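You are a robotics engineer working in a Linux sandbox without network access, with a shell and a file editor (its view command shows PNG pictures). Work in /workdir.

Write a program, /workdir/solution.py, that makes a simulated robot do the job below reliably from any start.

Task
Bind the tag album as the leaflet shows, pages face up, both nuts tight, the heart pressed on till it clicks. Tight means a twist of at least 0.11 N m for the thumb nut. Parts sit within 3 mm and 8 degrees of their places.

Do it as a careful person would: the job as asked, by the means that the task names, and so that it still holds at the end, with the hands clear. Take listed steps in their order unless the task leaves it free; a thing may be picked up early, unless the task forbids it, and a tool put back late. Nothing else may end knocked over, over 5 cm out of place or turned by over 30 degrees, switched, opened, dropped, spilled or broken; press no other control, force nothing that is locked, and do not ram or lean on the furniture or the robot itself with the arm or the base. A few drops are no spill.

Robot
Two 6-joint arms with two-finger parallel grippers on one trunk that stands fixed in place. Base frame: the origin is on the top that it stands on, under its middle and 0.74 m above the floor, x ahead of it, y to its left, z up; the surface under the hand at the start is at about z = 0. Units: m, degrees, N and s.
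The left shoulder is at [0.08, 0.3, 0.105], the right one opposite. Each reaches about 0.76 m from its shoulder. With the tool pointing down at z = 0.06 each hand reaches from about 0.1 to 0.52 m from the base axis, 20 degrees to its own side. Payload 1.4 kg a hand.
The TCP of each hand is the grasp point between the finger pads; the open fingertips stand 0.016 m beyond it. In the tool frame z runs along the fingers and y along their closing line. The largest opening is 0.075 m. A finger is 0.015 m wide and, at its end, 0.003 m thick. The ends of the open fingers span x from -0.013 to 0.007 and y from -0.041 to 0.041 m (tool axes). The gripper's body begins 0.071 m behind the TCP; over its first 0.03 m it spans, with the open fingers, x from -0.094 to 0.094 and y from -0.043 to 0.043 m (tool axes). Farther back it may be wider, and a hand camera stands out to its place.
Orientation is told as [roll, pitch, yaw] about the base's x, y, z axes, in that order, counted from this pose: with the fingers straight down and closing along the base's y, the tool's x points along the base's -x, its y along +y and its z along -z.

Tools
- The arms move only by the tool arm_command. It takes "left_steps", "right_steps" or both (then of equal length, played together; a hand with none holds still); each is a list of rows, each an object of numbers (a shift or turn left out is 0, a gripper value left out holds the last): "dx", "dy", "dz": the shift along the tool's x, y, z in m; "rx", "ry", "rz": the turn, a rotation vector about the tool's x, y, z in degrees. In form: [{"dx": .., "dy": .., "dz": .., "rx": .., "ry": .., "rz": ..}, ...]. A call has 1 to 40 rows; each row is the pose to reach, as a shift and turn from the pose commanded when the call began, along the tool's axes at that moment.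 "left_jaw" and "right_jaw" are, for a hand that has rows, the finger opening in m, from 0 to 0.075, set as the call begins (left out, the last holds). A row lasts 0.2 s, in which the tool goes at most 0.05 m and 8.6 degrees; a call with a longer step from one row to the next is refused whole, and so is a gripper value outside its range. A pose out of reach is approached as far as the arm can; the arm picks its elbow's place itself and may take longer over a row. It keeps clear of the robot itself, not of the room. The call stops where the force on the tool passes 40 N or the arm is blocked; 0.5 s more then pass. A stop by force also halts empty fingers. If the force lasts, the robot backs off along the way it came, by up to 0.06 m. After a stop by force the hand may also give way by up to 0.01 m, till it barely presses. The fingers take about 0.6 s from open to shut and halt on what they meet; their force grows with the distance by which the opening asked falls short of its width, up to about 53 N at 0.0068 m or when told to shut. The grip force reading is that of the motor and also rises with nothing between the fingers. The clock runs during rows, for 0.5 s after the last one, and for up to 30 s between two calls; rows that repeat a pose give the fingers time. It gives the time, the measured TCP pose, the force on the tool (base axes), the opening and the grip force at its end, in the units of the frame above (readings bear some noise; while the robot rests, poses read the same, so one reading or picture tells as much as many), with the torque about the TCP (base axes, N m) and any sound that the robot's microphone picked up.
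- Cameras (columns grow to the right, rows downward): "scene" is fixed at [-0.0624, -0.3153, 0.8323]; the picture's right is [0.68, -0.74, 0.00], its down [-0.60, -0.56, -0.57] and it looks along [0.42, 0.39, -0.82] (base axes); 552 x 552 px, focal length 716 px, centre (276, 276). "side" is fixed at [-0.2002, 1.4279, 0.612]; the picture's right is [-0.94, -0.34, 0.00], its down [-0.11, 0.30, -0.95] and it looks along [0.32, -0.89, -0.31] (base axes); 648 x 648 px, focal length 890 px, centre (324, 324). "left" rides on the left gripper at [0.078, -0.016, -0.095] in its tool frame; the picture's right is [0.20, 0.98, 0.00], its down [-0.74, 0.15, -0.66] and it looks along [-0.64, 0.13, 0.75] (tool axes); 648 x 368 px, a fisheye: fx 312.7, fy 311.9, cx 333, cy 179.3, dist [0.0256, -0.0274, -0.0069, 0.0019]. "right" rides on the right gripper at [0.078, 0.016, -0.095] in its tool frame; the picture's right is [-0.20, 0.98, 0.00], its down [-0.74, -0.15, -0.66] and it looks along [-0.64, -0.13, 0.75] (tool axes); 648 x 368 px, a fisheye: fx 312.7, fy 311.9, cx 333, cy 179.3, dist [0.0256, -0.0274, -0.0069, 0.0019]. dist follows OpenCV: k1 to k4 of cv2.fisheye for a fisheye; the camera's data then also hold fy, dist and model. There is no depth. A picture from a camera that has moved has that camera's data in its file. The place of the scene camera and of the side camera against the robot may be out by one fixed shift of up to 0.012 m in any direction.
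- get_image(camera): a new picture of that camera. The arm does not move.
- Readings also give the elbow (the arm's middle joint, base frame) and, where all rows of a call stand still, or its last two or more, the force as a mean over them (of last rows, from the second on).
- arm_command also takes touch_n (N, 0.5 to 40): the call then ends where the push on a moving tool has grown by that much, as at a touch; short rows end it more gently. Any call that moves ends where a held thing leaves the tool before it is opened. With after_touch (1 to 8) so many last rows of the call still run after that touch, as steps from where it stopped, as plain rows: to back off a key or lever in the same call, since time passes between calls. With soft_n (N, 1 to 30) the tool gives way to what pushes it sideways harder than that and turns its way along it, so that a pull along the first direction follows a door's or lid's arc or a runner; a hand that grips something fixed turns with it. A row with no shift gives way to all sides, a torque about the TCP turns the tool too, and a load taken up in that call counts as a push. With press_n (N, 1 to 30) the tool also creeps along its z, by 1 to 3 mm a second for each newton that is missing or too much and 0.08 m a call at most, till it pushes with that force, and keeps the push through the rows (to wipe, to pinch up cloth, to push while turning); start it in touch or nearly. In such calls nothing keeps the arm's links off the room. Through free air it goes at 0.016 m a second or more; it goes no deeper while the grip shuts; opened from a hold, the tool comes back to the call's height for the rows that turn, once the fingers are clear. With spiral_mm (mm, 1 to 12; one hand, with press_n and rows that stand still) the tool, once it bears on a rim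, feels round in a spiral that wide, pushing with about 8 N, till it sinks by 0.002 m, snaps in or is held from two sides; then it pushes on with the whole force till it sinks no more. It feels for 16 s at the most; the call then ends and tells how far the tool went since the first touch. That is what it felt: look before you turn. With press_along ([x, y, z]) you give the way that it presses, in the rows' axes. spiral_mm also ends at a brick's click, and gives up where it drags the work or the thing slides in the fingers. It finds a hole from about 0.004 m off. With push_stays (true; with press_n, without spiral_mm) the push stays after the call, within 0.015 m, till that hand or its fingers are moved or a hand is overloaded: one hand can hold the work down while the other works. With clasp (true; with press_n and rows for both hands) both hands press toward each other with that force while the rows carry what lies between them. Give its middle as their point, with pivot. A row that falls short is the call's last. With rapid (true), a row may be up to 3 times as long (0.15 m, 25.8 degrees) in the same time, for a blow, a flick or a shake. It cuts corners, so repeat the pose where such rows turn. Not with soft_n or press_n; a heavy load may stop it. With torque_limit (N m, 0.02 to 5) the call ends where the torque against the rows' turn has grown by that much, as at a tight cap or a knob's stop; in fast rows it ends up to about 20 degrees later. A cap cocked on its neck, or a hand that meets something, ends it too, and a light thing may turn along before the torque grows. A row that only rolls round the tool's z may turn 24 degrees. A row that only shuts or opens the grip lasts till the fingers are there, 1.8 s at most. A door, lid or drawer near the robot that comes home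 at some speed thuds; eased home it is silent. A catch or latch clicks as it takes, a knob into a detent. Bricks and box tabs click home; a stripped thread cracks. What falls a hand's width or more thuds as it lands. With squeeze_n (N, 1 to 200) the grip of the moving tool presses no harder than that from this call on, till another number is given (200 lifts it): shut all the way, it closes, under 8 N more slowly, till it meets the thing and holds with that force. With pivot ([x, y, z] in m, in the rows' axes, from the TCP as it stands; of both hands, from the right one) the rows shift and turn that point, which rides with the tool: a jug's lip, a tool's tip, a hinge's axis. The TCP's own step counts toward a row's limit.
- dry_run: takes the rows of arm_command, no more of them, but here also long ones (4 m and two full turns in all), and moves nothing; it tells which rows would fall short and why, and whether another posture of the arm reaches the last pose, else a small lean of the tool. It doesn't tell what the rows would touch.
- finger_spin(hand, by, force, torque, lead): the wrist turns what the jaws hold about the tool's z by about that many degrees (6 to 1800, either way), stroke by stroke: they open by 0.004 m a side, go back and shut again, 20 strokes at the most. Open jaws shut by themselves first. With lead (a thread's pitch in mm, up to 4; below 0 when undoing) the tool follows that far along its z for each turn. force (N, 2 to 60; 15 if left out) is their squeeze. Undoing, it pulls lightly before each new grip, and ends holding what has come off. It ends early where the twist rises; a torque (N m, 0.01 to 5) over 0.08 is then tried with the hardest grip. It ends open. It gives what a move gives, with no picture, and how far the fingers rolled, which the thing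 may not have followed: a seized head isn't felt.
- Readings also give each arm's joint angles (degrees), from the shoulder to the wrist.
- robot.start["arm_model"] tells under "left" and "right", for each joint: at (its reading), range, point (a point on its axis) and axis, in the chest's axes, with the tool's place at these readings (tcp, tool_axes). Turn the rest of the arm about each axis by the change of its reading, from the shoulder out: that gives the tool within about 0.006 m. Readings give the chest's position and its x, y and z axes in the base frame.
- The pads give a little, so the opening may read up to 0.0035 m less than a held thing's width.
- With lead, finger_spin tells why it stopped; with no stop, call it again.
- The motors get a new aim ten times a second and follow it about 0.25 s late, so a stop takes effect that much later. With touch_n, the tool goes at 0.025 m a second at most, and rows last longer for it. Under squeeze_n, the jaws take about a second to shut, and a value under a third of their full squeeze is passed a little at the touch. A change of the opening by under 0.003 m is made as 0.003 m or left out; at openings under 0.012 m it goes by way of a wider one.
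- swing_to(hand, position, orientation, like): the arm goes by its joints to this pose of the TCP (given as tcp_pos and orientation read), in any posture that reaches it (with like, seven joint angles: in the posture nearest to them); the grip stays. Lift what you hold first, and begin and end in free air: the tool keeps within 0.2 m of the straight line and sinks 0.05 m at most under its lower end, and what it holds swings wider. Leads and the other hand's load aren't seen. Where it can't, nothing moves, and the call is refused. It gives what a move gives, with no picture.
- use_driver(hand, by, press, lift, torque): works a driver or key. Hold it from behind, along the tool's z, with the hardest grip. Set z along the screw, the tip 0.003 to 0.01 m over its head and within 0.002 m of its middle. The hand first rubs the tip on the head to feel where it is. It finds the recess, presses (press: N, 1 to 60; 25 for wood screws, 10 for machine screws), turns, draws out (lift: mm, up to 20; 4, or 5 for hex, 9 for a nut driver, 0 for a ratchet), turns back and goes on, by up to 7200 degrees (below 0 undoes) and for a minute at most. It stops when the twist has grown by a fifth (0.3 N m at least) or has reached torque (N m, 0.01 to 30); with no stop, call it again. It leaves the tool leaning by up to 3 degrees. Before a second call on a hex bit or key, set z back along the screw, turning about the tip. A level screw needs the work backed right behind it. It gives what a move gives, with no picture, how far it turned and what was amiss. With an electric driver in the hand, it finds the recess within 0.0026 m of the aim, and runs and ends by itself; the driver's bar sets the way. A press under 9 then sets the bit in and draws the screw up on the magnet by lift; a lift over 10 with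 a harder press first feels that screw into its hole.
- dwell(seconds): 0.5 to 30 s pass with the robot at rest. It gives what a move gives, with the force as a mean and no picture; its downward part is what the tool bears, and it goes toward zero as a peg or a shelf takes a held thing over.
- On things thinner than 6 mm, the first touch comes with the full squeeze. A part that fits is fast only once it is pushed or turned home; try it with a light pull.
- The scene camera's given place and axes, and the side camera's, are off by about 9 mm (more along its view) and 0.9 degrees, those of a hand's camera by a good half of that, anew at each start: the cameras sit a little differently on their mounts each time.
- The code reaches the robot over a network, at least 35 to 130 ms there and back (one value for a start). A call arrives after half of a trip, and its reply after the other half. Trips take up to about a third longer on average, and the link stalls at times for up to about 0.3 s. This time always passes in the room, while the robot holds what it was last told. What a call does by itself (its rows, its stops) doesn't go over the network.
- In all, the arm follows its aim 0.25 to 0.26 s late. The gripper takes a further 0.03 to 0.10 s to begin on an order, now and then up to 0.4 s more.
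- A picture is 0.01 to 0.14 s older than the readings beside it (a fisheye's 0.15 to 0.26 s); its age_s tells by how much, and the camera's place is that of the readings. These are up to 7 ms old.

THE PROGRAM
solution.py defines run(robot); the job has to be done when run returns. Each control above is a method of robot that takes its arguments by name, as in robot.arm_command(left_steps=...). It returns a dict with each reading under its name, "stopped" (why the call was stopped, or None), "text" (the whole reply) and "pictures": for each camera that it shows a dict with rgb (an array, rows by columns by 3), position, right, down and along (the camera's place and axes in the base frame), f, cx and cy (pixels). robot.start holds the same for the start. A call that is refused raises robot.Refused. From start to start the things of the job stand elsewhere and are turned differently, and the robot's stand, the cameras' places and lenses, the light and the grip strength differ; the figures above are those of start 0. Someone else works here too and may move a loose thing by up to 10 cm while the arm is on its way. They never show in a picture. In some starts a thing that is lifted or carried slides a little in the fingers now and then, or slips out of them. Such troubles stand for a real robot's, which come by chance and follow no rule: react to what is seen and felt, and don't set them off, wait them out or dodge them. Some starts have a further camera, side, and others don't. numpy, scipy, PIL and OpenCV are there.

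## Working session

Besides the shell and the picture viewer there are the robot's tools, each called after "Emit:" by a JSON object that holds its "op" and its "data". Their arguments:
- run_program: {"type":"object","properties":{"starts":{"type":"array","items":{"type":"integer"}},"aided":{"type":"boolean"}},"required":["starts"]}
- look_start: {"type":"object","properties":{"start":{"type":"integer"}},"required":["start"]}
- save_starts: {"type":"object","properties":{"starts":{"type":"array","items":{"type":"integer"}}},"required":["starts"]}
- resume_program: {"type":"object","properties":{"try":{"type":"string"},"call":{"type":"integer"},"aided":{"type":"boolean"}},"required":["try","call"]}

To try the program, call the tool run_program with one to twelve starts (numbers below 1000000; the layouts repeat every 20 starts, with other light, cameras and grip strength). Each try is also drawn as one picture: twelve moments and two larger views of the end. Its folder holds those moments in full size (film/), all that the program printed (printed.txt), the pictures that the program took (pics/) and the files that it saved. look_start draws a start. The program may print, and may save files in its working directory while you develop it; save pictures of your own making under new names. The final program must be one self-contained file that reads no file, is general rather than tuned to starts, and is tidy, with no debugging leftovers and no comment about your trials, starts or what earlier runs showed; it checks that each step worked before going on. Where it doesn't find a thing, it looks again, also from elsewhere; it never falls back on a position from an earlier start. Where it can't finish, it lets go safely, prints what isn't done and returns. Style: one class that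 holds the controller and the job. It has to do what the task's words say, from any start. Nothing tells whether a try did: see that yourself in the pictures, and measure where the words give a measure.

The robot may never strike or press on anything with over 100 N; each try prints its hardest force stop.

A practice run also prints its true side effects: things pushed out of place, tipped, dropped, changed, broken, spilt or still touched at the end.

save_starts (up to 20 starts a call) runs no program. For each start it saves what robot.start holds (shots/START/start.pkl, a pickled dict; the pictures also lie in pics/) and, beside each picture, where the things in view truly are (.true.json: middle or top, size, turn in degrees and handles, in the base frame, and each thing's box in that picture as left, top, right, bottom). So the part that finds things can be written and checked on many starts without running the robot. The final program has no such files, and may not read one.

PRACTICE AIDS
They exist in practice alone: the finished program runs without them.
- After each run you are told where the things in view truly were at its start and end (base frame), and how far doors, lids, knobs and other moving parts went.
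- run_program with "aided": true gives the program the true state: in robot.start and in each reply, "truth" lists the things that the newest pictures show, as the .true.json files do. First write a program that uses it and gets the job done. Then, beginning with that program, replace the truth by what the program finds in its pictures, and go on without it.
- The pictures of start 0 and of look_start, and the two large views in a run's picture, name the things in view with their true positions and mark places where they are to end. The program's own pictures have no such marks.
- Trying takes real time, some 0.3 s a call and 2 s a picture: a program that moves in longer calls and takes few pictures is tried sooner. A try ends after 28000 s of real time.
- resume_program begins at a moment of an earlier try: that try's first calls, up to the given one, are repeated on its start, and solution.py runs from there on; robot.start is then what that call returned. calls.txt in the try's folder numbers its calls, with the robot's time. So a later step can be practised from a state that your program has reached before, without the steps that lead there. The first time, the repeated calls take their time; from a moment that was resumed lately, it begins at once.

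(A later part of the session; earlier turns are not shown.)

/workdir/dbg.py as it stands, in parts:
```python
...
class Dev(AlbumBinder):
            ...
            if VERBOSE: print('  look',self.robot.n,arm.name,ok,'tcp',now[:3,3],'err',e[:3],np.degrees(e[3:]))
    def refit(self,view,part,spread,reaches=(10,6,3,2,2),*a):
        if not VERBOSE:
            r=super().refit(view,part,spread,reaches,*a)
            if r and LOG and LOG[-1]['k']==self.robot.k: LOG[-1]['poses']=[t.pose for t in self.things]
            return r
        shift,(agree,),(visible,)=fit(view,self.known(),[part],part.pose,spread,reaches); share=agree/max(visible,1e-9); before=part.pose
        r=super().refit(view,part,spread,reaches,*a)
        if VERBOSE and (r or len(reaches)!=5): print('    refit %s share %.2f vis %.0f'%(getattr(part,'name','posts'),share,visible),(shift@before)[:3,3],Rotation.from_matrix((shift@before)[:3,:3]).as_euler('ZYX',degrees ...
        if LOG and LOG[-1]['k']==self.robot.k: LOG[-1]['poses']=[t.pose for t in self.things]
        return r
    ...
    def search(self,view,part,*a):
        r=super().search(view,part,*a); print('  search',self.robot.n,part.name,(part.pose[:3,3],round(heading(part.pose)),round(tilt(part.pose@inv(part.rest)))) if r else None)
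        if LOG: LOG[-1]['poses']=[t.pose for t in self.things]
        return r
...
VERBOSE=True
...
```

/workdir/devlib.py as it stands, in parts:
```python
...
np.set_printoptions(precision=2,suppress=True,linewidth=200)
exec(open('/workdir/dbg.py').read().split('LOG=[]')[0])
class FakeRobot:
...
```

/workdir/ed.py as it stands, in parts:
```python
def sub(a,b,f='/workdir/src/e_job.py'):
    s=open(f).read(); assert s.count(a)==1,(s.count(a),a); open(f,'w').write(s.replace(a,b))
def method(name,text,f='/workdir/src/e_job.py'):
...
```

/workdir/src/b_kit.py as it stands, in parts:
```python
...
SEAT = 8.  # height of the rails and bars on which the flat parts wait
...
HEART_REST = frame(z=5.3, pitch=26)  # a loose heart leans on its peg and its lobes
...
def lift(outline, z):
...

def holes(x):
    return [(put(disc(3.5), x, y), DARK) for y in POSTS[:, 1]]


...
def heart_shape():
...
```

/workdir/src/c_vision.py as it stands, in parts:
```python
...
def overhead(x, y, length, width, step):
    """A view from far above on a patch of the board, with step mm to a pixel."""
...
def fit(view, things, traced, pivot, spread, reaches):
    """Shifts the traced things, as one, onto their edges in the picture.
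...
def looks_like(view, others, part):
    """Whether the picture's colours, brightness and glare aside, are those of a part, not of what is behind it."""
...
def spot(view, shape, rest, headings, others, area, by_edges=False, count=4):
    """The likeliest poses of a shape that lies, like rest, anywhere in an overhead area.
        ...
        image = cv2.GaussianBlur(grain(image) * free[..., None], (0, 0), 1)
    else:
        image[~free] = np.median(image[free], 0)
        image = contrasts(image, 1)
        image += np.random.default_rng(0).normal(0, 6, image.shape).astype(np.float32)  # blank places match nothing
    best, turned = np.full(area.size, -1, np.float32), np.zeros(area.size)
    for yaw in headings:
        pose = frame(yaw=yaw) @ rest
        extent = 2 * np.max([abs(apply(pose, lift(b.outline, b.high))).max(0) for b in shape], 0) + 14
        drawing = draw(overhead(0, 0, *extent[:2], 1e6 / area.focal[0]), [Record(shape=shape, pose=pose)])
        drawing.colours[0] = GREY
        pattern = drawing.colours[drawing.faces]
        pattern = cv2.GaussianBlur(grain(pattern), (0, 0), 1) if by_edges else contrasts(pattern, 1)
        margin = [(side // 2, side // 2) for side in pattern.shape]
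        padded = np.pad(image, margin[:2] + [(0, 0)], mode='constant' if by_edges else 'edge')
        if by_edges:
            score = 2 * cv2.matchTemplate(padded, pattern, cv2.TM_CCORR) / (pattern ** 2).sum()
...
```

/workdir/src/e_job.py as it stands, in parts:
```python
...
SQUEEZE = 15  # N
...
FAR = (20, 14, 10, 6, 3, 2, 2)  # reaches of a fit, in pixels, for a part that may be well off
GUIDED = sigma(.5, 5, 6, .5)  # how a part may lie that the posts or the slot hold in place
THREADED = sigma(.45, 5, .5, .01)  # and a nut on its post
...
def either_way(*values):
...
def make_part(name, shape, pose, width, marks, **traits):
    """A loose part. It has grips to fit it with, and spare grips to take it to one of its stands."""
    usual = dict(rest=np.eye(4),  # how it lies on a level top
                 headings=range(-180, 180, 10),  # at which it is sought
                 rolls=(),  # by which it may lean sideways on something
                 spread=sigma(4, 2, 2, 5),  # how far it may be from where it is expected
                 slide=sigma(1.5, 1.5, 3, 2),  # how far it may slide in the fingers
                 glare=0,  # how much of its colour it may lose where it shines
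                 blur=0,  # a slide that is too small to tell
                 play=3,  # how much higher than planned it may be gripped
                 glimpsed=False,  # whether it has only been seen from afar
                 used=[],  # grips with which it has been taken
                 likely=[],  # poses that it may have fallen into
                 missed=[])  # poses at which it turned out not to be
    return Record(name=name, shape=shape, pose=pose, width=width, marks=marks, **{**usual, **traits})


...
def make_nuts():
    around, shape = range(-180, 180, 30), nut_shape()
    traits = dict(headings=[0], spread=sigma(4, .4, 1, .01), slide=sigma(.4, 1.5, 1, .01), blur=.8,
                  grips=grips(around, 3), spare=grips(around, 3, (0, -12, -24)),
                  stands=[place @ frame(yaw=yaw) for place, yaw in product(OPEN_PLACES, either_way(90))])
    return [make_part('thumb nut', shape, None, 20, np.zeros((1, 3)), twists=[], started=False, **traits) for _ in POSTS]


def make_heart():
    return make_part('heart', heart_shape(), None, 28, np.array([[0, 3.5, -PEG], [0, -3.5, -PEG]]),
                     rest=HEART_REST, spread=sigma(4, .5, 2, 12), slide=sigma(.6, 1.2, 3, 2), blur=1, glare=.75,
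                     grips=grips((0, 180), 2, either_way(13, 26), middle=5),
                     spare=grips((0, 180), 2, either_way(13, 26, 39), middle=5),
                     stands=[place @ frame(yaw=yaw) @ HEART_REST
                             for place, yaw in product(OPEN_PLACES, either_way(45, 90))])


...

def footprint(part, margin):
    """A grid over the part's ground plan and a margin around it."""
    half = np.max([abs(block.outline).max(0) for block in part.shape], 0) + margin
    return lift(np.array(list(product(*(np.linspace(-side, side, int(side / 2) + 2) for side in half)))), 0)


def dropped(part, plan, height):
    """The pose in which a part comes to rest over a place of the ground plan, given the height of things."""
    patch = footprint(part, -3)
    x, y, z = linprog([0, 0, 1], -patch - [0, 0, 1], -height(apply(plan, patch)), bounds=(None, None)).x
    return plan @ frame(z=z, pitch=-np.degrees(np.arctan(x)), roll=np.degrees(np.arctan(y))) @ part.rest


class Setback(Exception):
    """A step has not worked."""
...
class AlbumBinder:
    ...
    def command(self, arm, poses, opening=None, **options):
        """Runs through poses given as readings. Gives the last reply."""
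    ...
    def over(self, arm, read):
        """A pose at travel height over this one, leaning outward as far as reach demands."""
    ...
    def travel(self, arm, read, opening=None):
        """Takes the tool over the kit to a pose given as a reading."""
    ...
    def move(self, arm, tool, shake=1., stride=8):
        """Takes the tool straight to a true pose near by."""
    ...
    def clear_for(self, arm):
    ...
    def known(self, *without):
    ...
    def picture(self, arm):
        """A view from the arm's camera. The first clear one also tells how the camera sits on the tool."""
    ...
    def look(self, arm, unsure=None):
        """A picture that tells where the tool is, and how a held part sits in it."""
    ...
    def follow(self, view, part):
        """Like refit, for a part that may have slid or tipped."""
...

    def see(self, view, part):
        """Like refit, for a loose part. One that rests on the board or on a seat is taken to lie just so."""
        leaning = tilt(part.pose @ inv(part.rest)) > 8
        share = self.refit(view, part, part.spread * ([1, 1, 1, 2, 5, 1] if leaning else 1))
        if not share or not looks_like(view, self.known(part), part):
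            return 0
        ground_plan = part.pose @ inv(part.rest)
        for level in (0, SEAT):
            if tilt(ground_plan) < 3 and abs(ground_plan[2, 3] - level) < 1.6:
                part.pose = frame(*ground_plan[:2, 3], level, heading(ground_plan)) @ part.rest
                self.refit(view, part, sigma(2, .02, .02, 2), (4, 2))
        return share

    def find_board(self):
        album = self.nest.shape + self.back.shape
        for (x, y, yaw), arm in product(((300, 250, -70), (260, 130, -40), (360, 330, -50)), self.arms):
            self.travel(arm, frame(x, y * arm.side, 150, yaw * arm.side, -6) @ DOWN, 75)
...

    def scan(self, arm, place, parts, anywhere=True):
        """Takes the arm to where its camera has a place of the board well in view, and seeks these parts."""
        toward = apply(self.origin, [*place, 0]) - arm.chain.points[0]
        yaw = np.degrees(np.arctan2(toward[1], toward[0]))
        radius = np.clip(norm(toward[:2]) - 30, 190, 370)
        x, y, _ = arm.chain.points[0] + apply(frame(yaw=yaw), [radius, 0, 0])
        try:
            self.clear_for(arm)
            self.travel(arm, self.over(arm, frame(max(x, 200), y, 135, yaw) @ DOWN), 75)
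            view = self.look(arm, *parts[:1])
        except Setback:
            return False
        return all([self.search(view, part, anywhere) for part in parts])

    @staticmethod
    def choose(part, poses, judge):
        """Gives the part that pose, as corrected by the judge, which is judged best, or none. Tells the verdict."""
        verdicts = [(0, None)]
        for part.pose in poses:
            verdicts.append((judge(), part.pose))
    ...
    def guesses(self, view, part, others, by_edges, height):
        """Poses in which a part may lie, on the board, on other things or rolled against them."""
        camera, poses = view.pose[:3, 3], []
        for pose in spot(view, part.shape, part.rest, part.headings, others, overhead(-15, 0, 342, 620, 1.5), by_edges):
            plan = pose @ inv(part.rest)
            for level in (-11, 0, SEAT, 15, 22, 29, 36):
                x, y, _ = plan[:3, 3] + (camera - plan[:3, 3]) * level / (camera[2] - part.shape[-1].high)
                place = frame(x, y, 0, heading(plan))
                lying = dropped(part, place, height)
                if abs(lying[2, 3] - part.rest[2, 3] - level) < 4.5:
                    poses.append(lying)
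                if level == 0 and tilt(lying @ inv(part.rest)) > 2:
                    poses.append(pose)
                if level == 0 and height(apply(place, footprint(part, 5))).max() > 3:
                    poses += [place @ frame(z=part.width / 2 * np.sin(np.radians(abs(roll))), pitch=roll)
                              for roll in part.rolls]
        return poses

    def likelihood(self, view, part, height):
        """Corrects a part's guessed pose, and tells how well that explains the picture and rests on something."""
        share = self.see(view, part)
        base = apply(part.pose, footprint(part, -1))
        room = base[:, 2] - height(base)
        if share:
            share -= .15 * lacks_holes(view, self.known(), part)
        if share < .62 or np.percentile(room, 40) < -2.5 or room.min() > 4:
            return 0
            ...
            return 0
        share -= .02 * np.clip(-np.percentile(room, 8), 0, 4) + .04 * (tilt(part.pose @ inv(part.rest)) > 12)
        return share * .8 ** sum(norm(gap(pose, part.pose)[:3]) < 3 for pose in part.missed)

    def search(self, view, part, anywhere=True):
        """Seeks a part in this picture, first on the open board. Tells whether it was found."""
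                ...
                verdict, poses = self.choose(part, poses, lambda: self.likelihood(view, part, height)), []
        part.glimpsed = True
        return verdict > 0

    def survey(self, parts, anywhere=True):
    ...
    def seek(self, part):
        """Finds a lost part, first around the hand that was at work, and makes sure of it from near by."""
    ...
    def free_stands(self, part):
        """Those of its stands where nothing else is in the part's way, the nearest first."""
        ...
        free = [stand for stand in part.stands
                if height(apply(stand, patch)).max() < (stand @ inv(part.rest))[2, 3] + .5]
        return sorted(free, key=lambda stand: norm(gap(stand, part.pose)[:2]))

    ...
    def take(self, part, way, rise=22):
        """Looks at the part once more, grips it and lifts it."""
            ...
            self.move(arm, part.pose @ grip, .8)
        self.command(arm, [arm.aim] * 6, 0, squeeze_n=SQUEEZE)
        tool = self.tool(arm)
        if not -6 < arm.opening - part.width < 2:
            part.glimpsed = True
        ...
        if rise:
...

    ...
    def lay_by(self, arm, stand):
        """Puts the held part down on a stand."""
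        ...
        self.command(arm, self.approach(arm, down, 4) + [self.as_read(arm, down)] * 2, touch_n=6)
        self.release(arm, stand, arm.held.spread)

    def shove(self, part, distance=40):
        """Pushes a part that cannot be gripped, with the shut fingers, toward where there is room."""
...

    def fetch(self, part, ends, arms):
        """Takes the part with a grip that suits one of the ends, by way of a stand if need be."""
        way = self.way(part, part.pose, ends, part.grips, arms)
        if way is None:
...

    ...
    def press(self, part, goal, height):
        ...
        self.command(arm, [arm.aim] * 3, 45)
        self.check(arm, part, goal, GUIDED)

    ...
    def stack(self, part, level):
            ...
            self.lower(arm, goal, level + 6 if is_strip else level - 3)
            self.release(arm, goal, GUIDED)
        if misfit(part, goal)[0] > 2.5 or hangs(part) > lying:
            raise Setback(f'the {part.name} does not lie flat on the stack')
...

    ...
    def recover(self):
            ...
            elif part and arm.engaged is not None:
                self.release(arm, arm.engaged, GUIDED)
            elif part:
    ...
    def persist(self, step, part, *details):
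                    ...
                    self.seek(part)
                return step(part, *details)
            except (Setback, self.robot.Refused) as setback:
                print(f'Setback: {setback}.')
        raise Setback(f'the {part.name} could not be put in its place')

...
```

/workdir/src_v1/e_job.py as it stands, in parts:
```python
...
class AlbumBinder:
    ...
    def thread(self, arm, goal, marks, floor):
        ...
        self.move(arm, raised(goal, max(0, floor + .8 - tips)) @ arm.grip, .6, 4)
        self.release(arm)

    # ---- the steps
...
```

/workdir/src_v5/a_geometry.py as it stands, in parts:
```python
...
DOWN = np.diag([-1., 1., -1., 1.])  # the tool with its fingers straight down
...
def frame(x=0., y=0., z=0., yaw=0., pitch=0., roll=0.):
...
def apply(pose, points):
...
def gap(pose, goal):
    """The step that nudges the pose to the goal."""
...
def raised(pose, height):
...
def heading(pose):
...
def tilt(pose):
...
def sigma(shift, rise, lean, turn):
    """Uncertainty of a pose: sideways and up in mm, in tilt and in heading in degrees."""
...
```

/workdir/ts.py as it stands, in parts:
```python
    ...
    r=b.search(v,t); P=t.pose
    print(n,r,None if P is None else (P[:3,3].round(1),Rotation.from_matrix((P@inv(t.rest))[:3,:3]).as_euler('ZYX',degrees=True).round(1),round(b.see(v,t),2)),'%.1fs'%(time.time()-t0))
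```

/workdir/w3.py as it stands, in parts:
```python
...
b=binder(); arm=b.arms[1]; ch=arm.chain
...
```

```bash
cd /workdir; cat > e2.py <<'E'
from ed import *
V='/workdir/src/c_vision.py'; K='/workdir/src/b_kit.py'; J='/workdir/src/e_job.py'
sub('''def holes(x):''','''def corners(shape):
    return np.vstack([lift(block.outline, z) for block in shape for z in (block.low, block.high)])


def laid(shape, pose):
    """This pose shifted so that the shape touches the ground, with its middle over the origin."""
    points = apply(pose, corners(shape))
    return frame(*-(points.min(0) + points.max(0))[:2] / 2, -points[:, 2].min()) @ pose


def holes(x):''',K)
sub("extent = 2 * np.max([abs(apply(pose, lift(b.outline, b.high))).max(0) for b in shape], 0) + 14","extent = 2 * abs(apply(pose, corners(shape))).max(0) + 14",V)
sub("    usual = dict(rest=np.eye(4),  # how it lies on a level top\n","    usual = dict(rests=[np.eye(4)],  # how it lies on a level top: right side up, then fallen over\n")
sub("                 used=[],","                 setbacks=0,\n                 used=[],")
sub("rest=HEART_REST, spread=sigma(4, .5, 2, 12),","rests=rests, spread=TURNED,")
sub("""def make_heart():
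    return make_part('heart', heart_shape(), None,""","""def make_heart():
    \"\"\"It may fall on its face, or come to stand on its lobes or on a straight edge.\"\"\"
    shape = heart_shape()
    rests = [HEART_REST] + [laid(shape, frame(pitch=pitch) @ frame(yaw=yaw))
                            for pitch, yaw in ((180, 0), (90, 0), (90, 135.6), (90, -135.6))]
    return make_part('heart', shape, None,""")
sub("""                  grips=grips(around, 3),""","""                  rests=[np.eye(4)] + [laid(shape, frame(pitch=pitch)) for pitch in (180, 90)],
                  grips=grips(around, 3),""")
sub("""GUIDED = sigma(""","""TIP_OVER = 39  # degrees by which the hand leans, first one way and then the other, to right a part
TURNED = sigma(4, .5, 2, 12)  # how a part may lie whose heading is hard to tell
GUIDED = sigma(""")
sub('''def footprint(part, margin):
    """A grid over the part's ground plan and a margin around it."""
    half = np.max([abs(block.outline).max(0) for block in part.shape], 0) + margin
''','''def rest_of(part):
    """That one of its ways to lie which is nearest to how the part is turned."""
    return max(part.rests, key=lambda rest: rest[2, :3] @ part.pose[2, :3])


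def plan_of(part):
    """The frame of the surface on which the part lies."""
    return part.pose @ inv(rest_of(part))


def upsets(part, pose):
    """Poses in which a part may lie fallen over, instead of right side up in this one."""
    return [pose @ inv(part.rests[0]) @ frame(yaw=yaw) @ rest for rest, yaw in product(part.rests[1:], range(0, 360, 40))]


def footprint(part, margin):
    """A grid over the part's ground plan and a margin around it."""
    half = abs(corners(part.shape)[:, :2]).max(0) + margin
''')
sub("roll=np.degrees(np.arctan(y))) @ part.rest","roll=np.degrees(np.arctan(y))) @ part.rests[0]")
method('refit','''
    def refit(self, view, part, spread, reaches=(10, 6, 3, 2, 2), least=.55, pivot=None):
        """Corrects a part's pose by the picture. Gives the share of its edges that agree, if it is there."""
        pivot = part.pose if pivot is None else pivot
        shift, (agree,), (visible,) = fit(view, self.known(), [part], pivot, spread, reaches)
        if agree < least * max(visible, 14):
            return 0
        part.pose = shift @ part.pose
        return agree / visible
''')
method('see','''
    def see(self, view, part):
        """Like refit, for a loose part. One that rests on the board or on a seat is taken to lie just so."""
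        rest, plan = rest_of(part), plan_of(part)
        spread = (part.spread if rest is part.rests[0] else TURNED) * ([1, 1, 1, 2, 5, 1] if tilt(plan) > 8 else 1)
        share = self.refit(view, part, spread, pivot=plan)
        if not share or not looks_like(view, self.known(part), part):
            return 0
        plan = part.pose @ inv(rest)
        for level in (0, SEAT):
            if tilt(plan) < 3 and abs(plan[2, 3] - level) < 1.6:
                flat = frame(*plan[:2, 3], level, heading(plan))
                part.pose = flat @ rest
                self.refit(view, part, np.minimum(spread, sigma(2, .02, .02, 2)), (4, 2), pivot=flat)
        return share
''')
method('scan','''
    def scan(self, arm, place, parts, anywhere=True):
        """Takes the arm to where its camera has a place of the board well in view, and seeks these parts.

        After each setback it looks from another side.
        """
        target = apply(self.origin, [*place, 0])
        toward = (target - arm.chain.points[0])[:2]
        short = norm(toward) - np.clip(norm(toward) - 30, 190, 370)
        yaw = np.degrees(np.arctan2(toward[1], toward[0])) + (0, 18, -18)[sum(part.setbacks for part in parts) % 3]
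        x, y, _ = target - apply(frame(yaw=yaw), [short, 0, 0])
        try:
            self.clear_for(arm)
            self.travel(arm, self.over(arm, frame(max(x, 200), y, 135, yaw, np.clip(5 - short / 6, -25, 0)) @ DOWN), 75)
            view = self.look(arm, *parts[:1])
        except Setback:
            return False
        return all([self.search(view, part, anywhere) for part in parts])
''')
sub("""        camera, poses = view.pose[:3, 3], []
        for pose in spot(view, part.shape, part.rest, part.headings, others, overhead(-15, 0, 342, 620, 1.5), by_edges):
            plan = pose @ inv(part.rest)
""","""        camera, rest, poses = view.pose[:3, 3], part.rests[0], []
        for pose in spot(view, part.shape, rest, part.headings, others, overhead(-15, 0, 342, 620, 1.5), by_edges):
            plan = pose @ inv(rest)
""")
sub("if abs(lying[2, 3] - part.rest[2, 3] - level) < 4.5:","if abs(lying[2, 3] - rest[2, 3] - level) < 4.5:")
sub("if level == 0 and tilt(lying @ inv(part.rest)) > 2:","if level == 0 and tilt(lying @ inv(rest)) > 2:")
sub("""                              for roll in part.rolls]
        return poses
""","""                              for roll in part.rolls]
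        return poses + [upset for pose in poses[:2] if part.setbacks for upset in upsets(part, pose)]
""")
sub("base = apply(part.pose, footprint(part, -1))\n        room","base = apply(plan_of(part), footprint(part, -1))\n        room")
sub("(tilt(part.pose @ inv(part.rest)) > 12)","(tilt(part.pose @ inv(part.rests[0])) > 12)")
sub("(stand @ inv(part.rest))[2, 3] + .5]","(stand @ inv(part.rests[0]))[2, 3] + .5]")
sub("""        part.glimpsed = True
        return verdict > 0
""","""        part.glimpsed = not verdict or norm(gap(view.pose, part.pose)[:3]) > 165
        return verdict > 0
""")
method('release','''
    def let_go(self, arm):
        """Opens the fingers a little and lifts them clear."""
        part, arm.held = arm.held, None
        self.command(arm, [arm.aim] * 4, part.width + 12)
        self.move(arm, raised(self.tool(arm), 35), .5, 12)
''')
method('check','''
    def check(self, arm, part, place):
        """Sees how a part lies that should be at this place."""
        part.pose = place
        view = self.look(arm, part)
        if not (self.choose(part, [place, *part.likely], lambda: self.refit(view, part, GUIDED, (6, 4, 3, 2, 2))) > .65
                or self.choose(part, [place], lambda: self.refit(view, part, GUIDED, FAR) or self.follow(view, part))
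                or self.search(view, part)):
            raise Setback(f'the {part.name} is not where it was put')

    def release(self, arm):
        """Lets go of a part on its posts or in its slot, and checks on it."""
        part = arm.held
        self.let_go(arm)
        self.check(arm, part, arm.engaged)
''')
sub("        self.release(arm, stand, arm.held.spread)\n","        arm.held.pose = stand\n        self.let_go(arm)\n")
sub("self.check(arm, part, goal, GUIDED)","self.check(arm, part, goal)")
sub("            self.release(arm, goal, GUIDED)\n        if misfit","            self.release(arm)\n        if misfit")
sub("            self.release(arm, goal, GUIDED)\n        if not self.cl","            self.release(arm)\n        if not self.cl")
sub("self.release(arm, arm.engaged, GUIDED)","self.release(arm)")
sub('''    def fetch(self, part, ends, arms):
        """Takes the part with a grip that suits one of the ends, by way of a stand if need be."""
''','''    def tip_back(self, part):
        """Lays a part that has fallen over on a stand, turned back by nearly a quarter if there is room for that."""
        rest, plan = rest_of(part), plan_of(part)
        stands = [stand @ inv(part.rests[0]) for stand in self.free_stands(part)]
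        depth = 2 if rest is part.rests[1] else 5
        spins = range(0, 360, 30) if rest is part.rests[1] and len(part.headings) == 1 else [0]
        for turn, leans in ((2 * TIP_OVER, [TIP_OVER]), (0, either_way(13, 26))):
            ends = [stand @ laid(part.shape, frame(pitch=-turn) @ rest) for stand in stands]
            choice = [inv(rest) @ grip @ frame(yaw=yaw) for yaw in (0, 180) for grip in grips([0], depth, leans)]
            for spin in spins:
                part.pose = plan @ frame(yaw=spin) @ rest
                way = self.way(part, part.pose, ends, choice, self.arms)
                if way:
                    self.take(part, way)
                    self.lay_by(way.arm, way.end)
                    return
        self.shove(part)

    def fetch(self, part, ends, arms):
        """Takes the part, right side up, with a grip that suits one of the ends, by way of a stand if need be."""
        for _ in range(4):
            if rest_of(part) is not part.rests[0]:
                self.tip_back(part)
                part.pose = None
                self.seek(part)
''')
sub("""        self.command(arm, [arm.aim] * 6, 0, squeeze_n=SQUEEZE)
        tool = self.tool(arm)
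""","""        rest = rest_of(part)
        if part.setbacks and part.rests[1:] and not (self.search(view, part) and rest_of(part) is rest):
            raise Setback(f'the {part.name} lies otherwise than it seemed')
        self.command(arm, [arm.aim] * 6, 0, squeeze_n=SQUEEZE)
        tool = self.tool(arm)
""")
sub("""                return step(part, *details)
            except (Setback, self.robot.Refused) as setback:
""","""                return step(part, *details)
            except (Setback, self.robot.Refused) as setback:
                part.setbacks += 1
""")
sub("round(tilt(part.pose@inv(part.rest))))","round(tilt(plan_of(part))),'rest',[r is rest_of(part) for r in part.rests].index(True))",'/workdir/dbg.py')
sub("def refit(self,view,part,spread,reaches=(10,6,3,2,2),*a):\n        if not VERBOSE:\n            r=super().refit(view,part,spread,reaches,*a)","def refit(self,view,part,spread,reaches=(10,6,3,2,2),*a,**k):\n        if not VERBOSE:\n            r=super().refit(view,part,spread,reaches,*a,**k)",'/workdir/dbg.py')
sub("        r=super().refit(view,part,spread,reaches,*a)\n        if VERBOSE and","        r=super().refit(view,part,spread,reaches,*a,**k)\n        if VERBOSE and",'/workdir/dbg.py')
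sub("inv(t.rest)","inv(rest_of(t))",'/workdir/ts.py')
E
python e2.py; ./mk.sh ex10.py; python ts.py 044_start22 15 523 537 540 551; python ts.py 044_start21 13 250 257 270 281
```

```text
1801 solution.py
523 True (array([104.6, -64.6,   5.3]), array([128.1,   0. ,   0. ]), np.float64(0.85)) 1.4s
537 True (array([105. , -64.7,   5.3]), array([127.8,  -0. ,  -0. ]), np.float64(0.88)) 1.8s
540 True (array([104.6, -65. ,   5.3]), array([128.,  -0.,   0.]), np.float64(0.87)) 1.2s
551 True (array([105.2, -64.4,   5.3]), array([128.6,   0. ,   0. ]), np.float64(0.97)) 1.2s
250 True (array([110.9, 100.2,   0. ]), array([-0., -0.,  0.]), np.float64(0.9)) 0.6s
257 True (array([109.8, 100. ,   0. ]), array([-0.,  0., -0.]), np.float64(0.87)) 0.6s
270 True (array([ 55.5, 111.4,   0. ]), array([0., 0., 0.]), np.float64(0.96)) 0.8s
281 False None 1.5s
```

```bash
cd /workdir; ls; wc -l src/*.py; cat mk.sh; cat src/a_geometry.py src/b_kit.py
```

```text
__pycache__
al.py
ba.py
ba2.py
ba3.py
cal.pkl
dbg.py
devlib.py
e1.py
e2.py
ed.py
evs.py
ex1.py
ex10.py
ex11.py
ex12.py
ex13.py
ex14.py
ex2.py
ex3.py
ex4.py
ex5.py
ex6.py
ex7.py
ex8.py
ex9.py
fing.pkl
fing2.pkl
g.json
kin.py
lib.py
lw.py
mk.sh
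mkset.py
mont.py
mv.py
nutlog.py
pics
raw.py
rp.py
rs.py
rs2.py
runs
sb.py
sb2.py
set.pkl
sh.py
shots
show.py
show2.py
slides.py
solution.py
src
src_v1
src_v2
src_v3
src_v4
src_v5
st.sh
st2.sh
start0
t1.py
t10.py
t11.py
t12.py
t2.py
t3.py
t4.py
t5.py
t6.py
t7.py
t8.py
t9.py
tk.py
ts.py
u1.py
u10.py
u11.py
u12.py
u2.py
u3.py
u4.py
u5.py
u6.py
u7.py
u8.py
u9.py
v
v1.py
v2.py
v3.py
v4.py
v5.py
v6.py
vis0.py
w1.py
w2.py
w3.py
w4.py
w5.py
w6.py
w7.py
   72 src/a_geometry.py
  136 src/b_kit.py
  396 src/c_vision.py
   73 src/d_arm.py
 1021 src/e_job.py
    4 src/f_run.py
 1702 total
#!/bin/bash
# mk.sh [extra]: builds solution.py
cd /workdir
if [ -z "$1" ]; then cat src/[a-z]_*.py > solution.py; else cat src/[a-z]_*.py dbg.py "$@" > solution.py; fi
python -m py_compile solution.py && wc -l solution.py
"""Binds the tag album.

Lengths are in mm. Poses are 4 x 4 matrices in the kit board's frame, whose
origin is the middle of its top, unless a name says otherwise. Every picture of
a hand camera is matched with a drawn model of the kit. That tells where the
hand truly is, where the parts lie and how a held part sits in the fingers.
"""
from itertools import groupby, islice, product
from types import SimpleNamespace as Record

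import cv2
import numpy as np
from numpy.linalg import inv, norm
from scipy.optimize import linprog
from scipy.spatial.transform import Rotation

# ------------------------------------------------------------------ geometry

DOWN = np.diag([-1., 1., -1., 1.])  # the tool with its fingers straight down


def twist(step):
    """The pose that has this shift and rotation vector."""
    pose = np.eye(4)
    pose[:3, :3] = cv2.Rodrigues(np.array(step[3:], float))[0]
    pose[:3, 3] = step[:3]
    return pose


def untwist(pose):
    return np.r_[pose[:3, 3], Rotation.from_matrix(pose[:3, :3]).as_rotvec()]


def frame(x=0., y=0., z=0., yaw=0., pitch=0., roll=0.):
    pose = np.eye(4)
    pose[:3, :3] = Rotation.from_euler('ZYX', [yaw, pitch, roll], degrees=True).as_matrix()
    pose[:3, 3] = x, y, z
    return pose


def apply(pose, points):
    return np.asarray(points) @ pose[:3, :3].T + pose[:3, 3]


def nudge(pose, step):
    """The pose shifted and turned about its own origin, along the outer axes."""
    moved = twist(step) @ pose
    moved[:3, 3] = pose[:3, 3] + step[:3]
    return moved


def gap(pose, goal):
    """The step that nudges the pose to the goal."""
    return np.r_[goal[:3, 3] - pose[:3, 3], untwist(goal @ inv(pose))[3:]]


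def raised(pose, height):
    return frame(z=height) @ pose


def heading(pose):
    return np.degrees(np.arctan2(pose[1, 0], pose[0, 0]))


def tilt(pose):
    return np.degrees(np.arccos(np.clip(abs(pose[2, 2]), 0, 1)))


def sigma(shift, rise, lean, turn):
    """Uncertainty of a pose: sideways and up in mm, in tilt and in heading in degrees."""
    return np.r_[shift, shift, rise, np.radians([lean, lean, turn])]


# ------------------------------------------------------------------- the kit

GREY, DESK, WOOD, KRAFT = (175, 177, 173), (190, 165, 120), (180, 140, 100), (165, 128, 88)
CREAM, WHITE, DARK, BRASS = (228, 228, 218), (222, 225, 228), (45, 42, 42), (150, 112, 28)
ROSE, NAVY, LEAF, RED = (165, 65, 95), (58, 72, 122), (70, 128, 92), (165, 50, 65)
PAGES = dict(  # colour and tags, in the leaflet's order
    green=((80, 148, 102), (('heart', ROSE), ('disc', NAVY), ('card', LEAF))),
    blue=((75, 118, 185), (('heart', LEAF), ('disc', ROSE), ('card', NAVY))),
    pink=((232, 165, 188), (('card', NAVY), ('heart', LEAF), ('disc', ROSE))))
NEST = frame(-35)
SEAT = 8.  # height of the rails and bars on which the flat parts wait
STRIP_SEATS = [frame(-65, -115 - 46 * k, SEAT, 90) for k in range(4)]
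SHEET_SEATS = [frame(x, y, SEAT) for x, y in ((5, 200), (-95, 200), (100, 200), (95, -195))]
SHEET, STRIP, COVER_LABEL = 3., 4., 5.8  # thicknesses
POSTS = np.array([[19., 40., 0.], [19., -40., 0.]])
POST_TOP = 37.2
LEDGE = 30.  # where the thread ends on the posts; holes that are off centre catch there
STACK_TOP = 30.5  # where the nuts bear on the front cover
SLOT = (-8.5, -30.9)
NUT_HEIGHT = 12.
HEART_HEIGHT, PEG = 9., 5.
HEART_REST = frame(z=5.3, pitch=26)  # a loose heart leans on its peg and its lobes


def line(start, end, count):
    return np.linspace(start, end, count, endpoint=False)


def arc(x, y, radius, start, end, count):
    angle = np.radians(line(start, end, count))
    return np.c_[x + radius * np.cos(angle), y + radius * np.sin(angle)]


def lift(outline, z):
    return np.c_[outline, np.full(len(outline), z)]


def put(outline, x, y, yaw=0):
    return apply(frame(x, y, 0, yaw), lift(outline, 0))[:, :2]


def disc(radius, count=16):
    return arc(0, 0, radius, 0, 360, count)


def box(length, width, corner=0, step=3.2):
    sides = []
    for k, (a, b) in enumerate([(length / 2, width / 2), (width / 2, length / 2)] * 2):
        side = line((a, corner - b), (a, b - corner), max(2, round(2 * (b - corner) / step)))
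        if corner:
            side = np.vstack([side, arc(a - corner, b - corner, corner, 0, 90, 3)])
        sides.append(put(side, 0, 0, 90 * k))
    return np.vstack(sides)


def heart(x, y, radius, tip):
    """Two round lobes at (x, +-y), and their tangents to a tip on the -x side."""
    start = -np.degrees(np.arcsin(y / radius))
    end = 360 + np.degrees(np.arctan2(-y, -tip - x) - np.arccos(radius / np.hypot(x + tip, y)))
    half = np.vstack([arc(x, y, radius, start, end, 11), np.linspace(arc(x, y, radius, end, end, 1)[0], (-tip, 0), 8)])
    return np.vstack([half, half[-2:0:-1] * [1, -1]])


def prism(outline, low, high, colour, marks=(), weight=.7, shade=.62, shiny=False):
    """An upright prism with flat marks on its top. The weight says how far its edges are trusted."""
    return Record(outline=outline, low=low, high=high, colour=np.array(colour, float),
                  marks=marks, weight=weight, shade=shade, shiny=shiny)


def corners(shape):
    return np.vstack([lift(block.outline, z) for block in shape for z in (block.low, block.high)])


def laid(shape, pose):
    """This pose shifted so that the shape touches the ground, with its middle over the origin."""
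    points = apply(pose, corners(shape))
    return frame(*-(points.min(0) + points.max(0))[:2] / 2, -points[:, 2].min()) @ pose


def holes(x):
    return [(put(disc(3.5), x, y), DARK) for y in POSTS[:, 1]]


def sheet_shape(colour, label_height, marks, pierced=True):
    return [prism(box(56, 112, 3), 0, SHEET, colour, holes(POSTS[0, 0]) if pierced else (), .5),
            prism(put(box(33, 100), -8.5, 0), SHEET, SHEET + label_height, CREAM, marks)]


def tag_marks(tags):
    outlines = dict(disc=disc(13.55, 28), card=box(24.1, 28.15, 5.8), heart=heart(5, 7.27, 7.53, 12.6))
    return [(put(outlines[kind], -8.45, y, yaw), colour)
            for (kind, colour), y, yaw in zip(tags, (32, 0, -32), (-6, 1, 8))]


def board_shape():
    return [prism(box(300, 560, step=8), -11, 0, GREY, weight=.5)]


def fittings_shape():
    rails = [put(box(7.8, 170), x, -184) for x in (-33, -97)]
    bars = [put(box(39.3, 10), seat[0, 3] - 2, seat[1, 3] + y) for seat, y in product(SHEET_SEATS, (24, -24))]
    socket = prism(put(box(20.5, 24), 90, 0), 0, 8.4, WOOD, [(put(box(6.2, 9.6), 90, 0), DARK)], .5)
    return [prism(outline, 0, SEAT, WOOD, weight=.5) for outline in rails + bars] + [socket]


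def nest_shape():
    ends = [put(box(73.1, 7.8), 0, y) for y in (60.55, -60.55)]
    sides = [put(box(7.8, 22.5), x, y) for x, y in product((32.65, -32.65), (45.4, -45.4))]
    return [prism(wall, 0, 5.8, WOOD, weight=.5) for wall in ends + sides]


def posts_shape():
    """In short lengths, so that the parts on them are drawn in between."""
    levels = np.linspace(SHEET, POST_TOP - 1.8, 12)
    lengths = [(2.92, low, high) for low, high in zip(levels, levels[1:])] + [(2.35, POST_TOP - .5, POST_TOP - .2)]
    return [prism(put(disc(radius, 20), x, y), low, high, BRASS, shade=.9)
            for (x, y, _), (radius, low, high) in product(POSTS, lengths)]


def strip_shape():
    return [prism(box(16.15, 112, 3), 0, STRIP, WHITE, holes(0))]


def nut_shape():
    """A collar, the knurled wheel, and its flat top."""
    face, bore = np.multiply(BRASS, .8), [(disc(3.07), DARK)]
    return [prism(disc(7.5, 28), 0, .6, face, bore, 1.2, 1.25, True),
            prism(disc(10.05, 28), 3, NUT_HEIGHT - .6, BRASS, weight=1, shade=.95, shiny=True),
            prism(disc(9.05, 28), NUT_HEIGHT - .6, NUT_HEIGHT, face, bore, 1.2, 1.25, True)]


def heart_shape():
    return [prism(box(4, 7), -PEG, 0, np.multiply(RED, .6), weight=0),
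            prism(heart(4.9, 6.94, 7.23, 12), 0, HEART_HEIGHT, RED, weight=1, shiny=True)]
```

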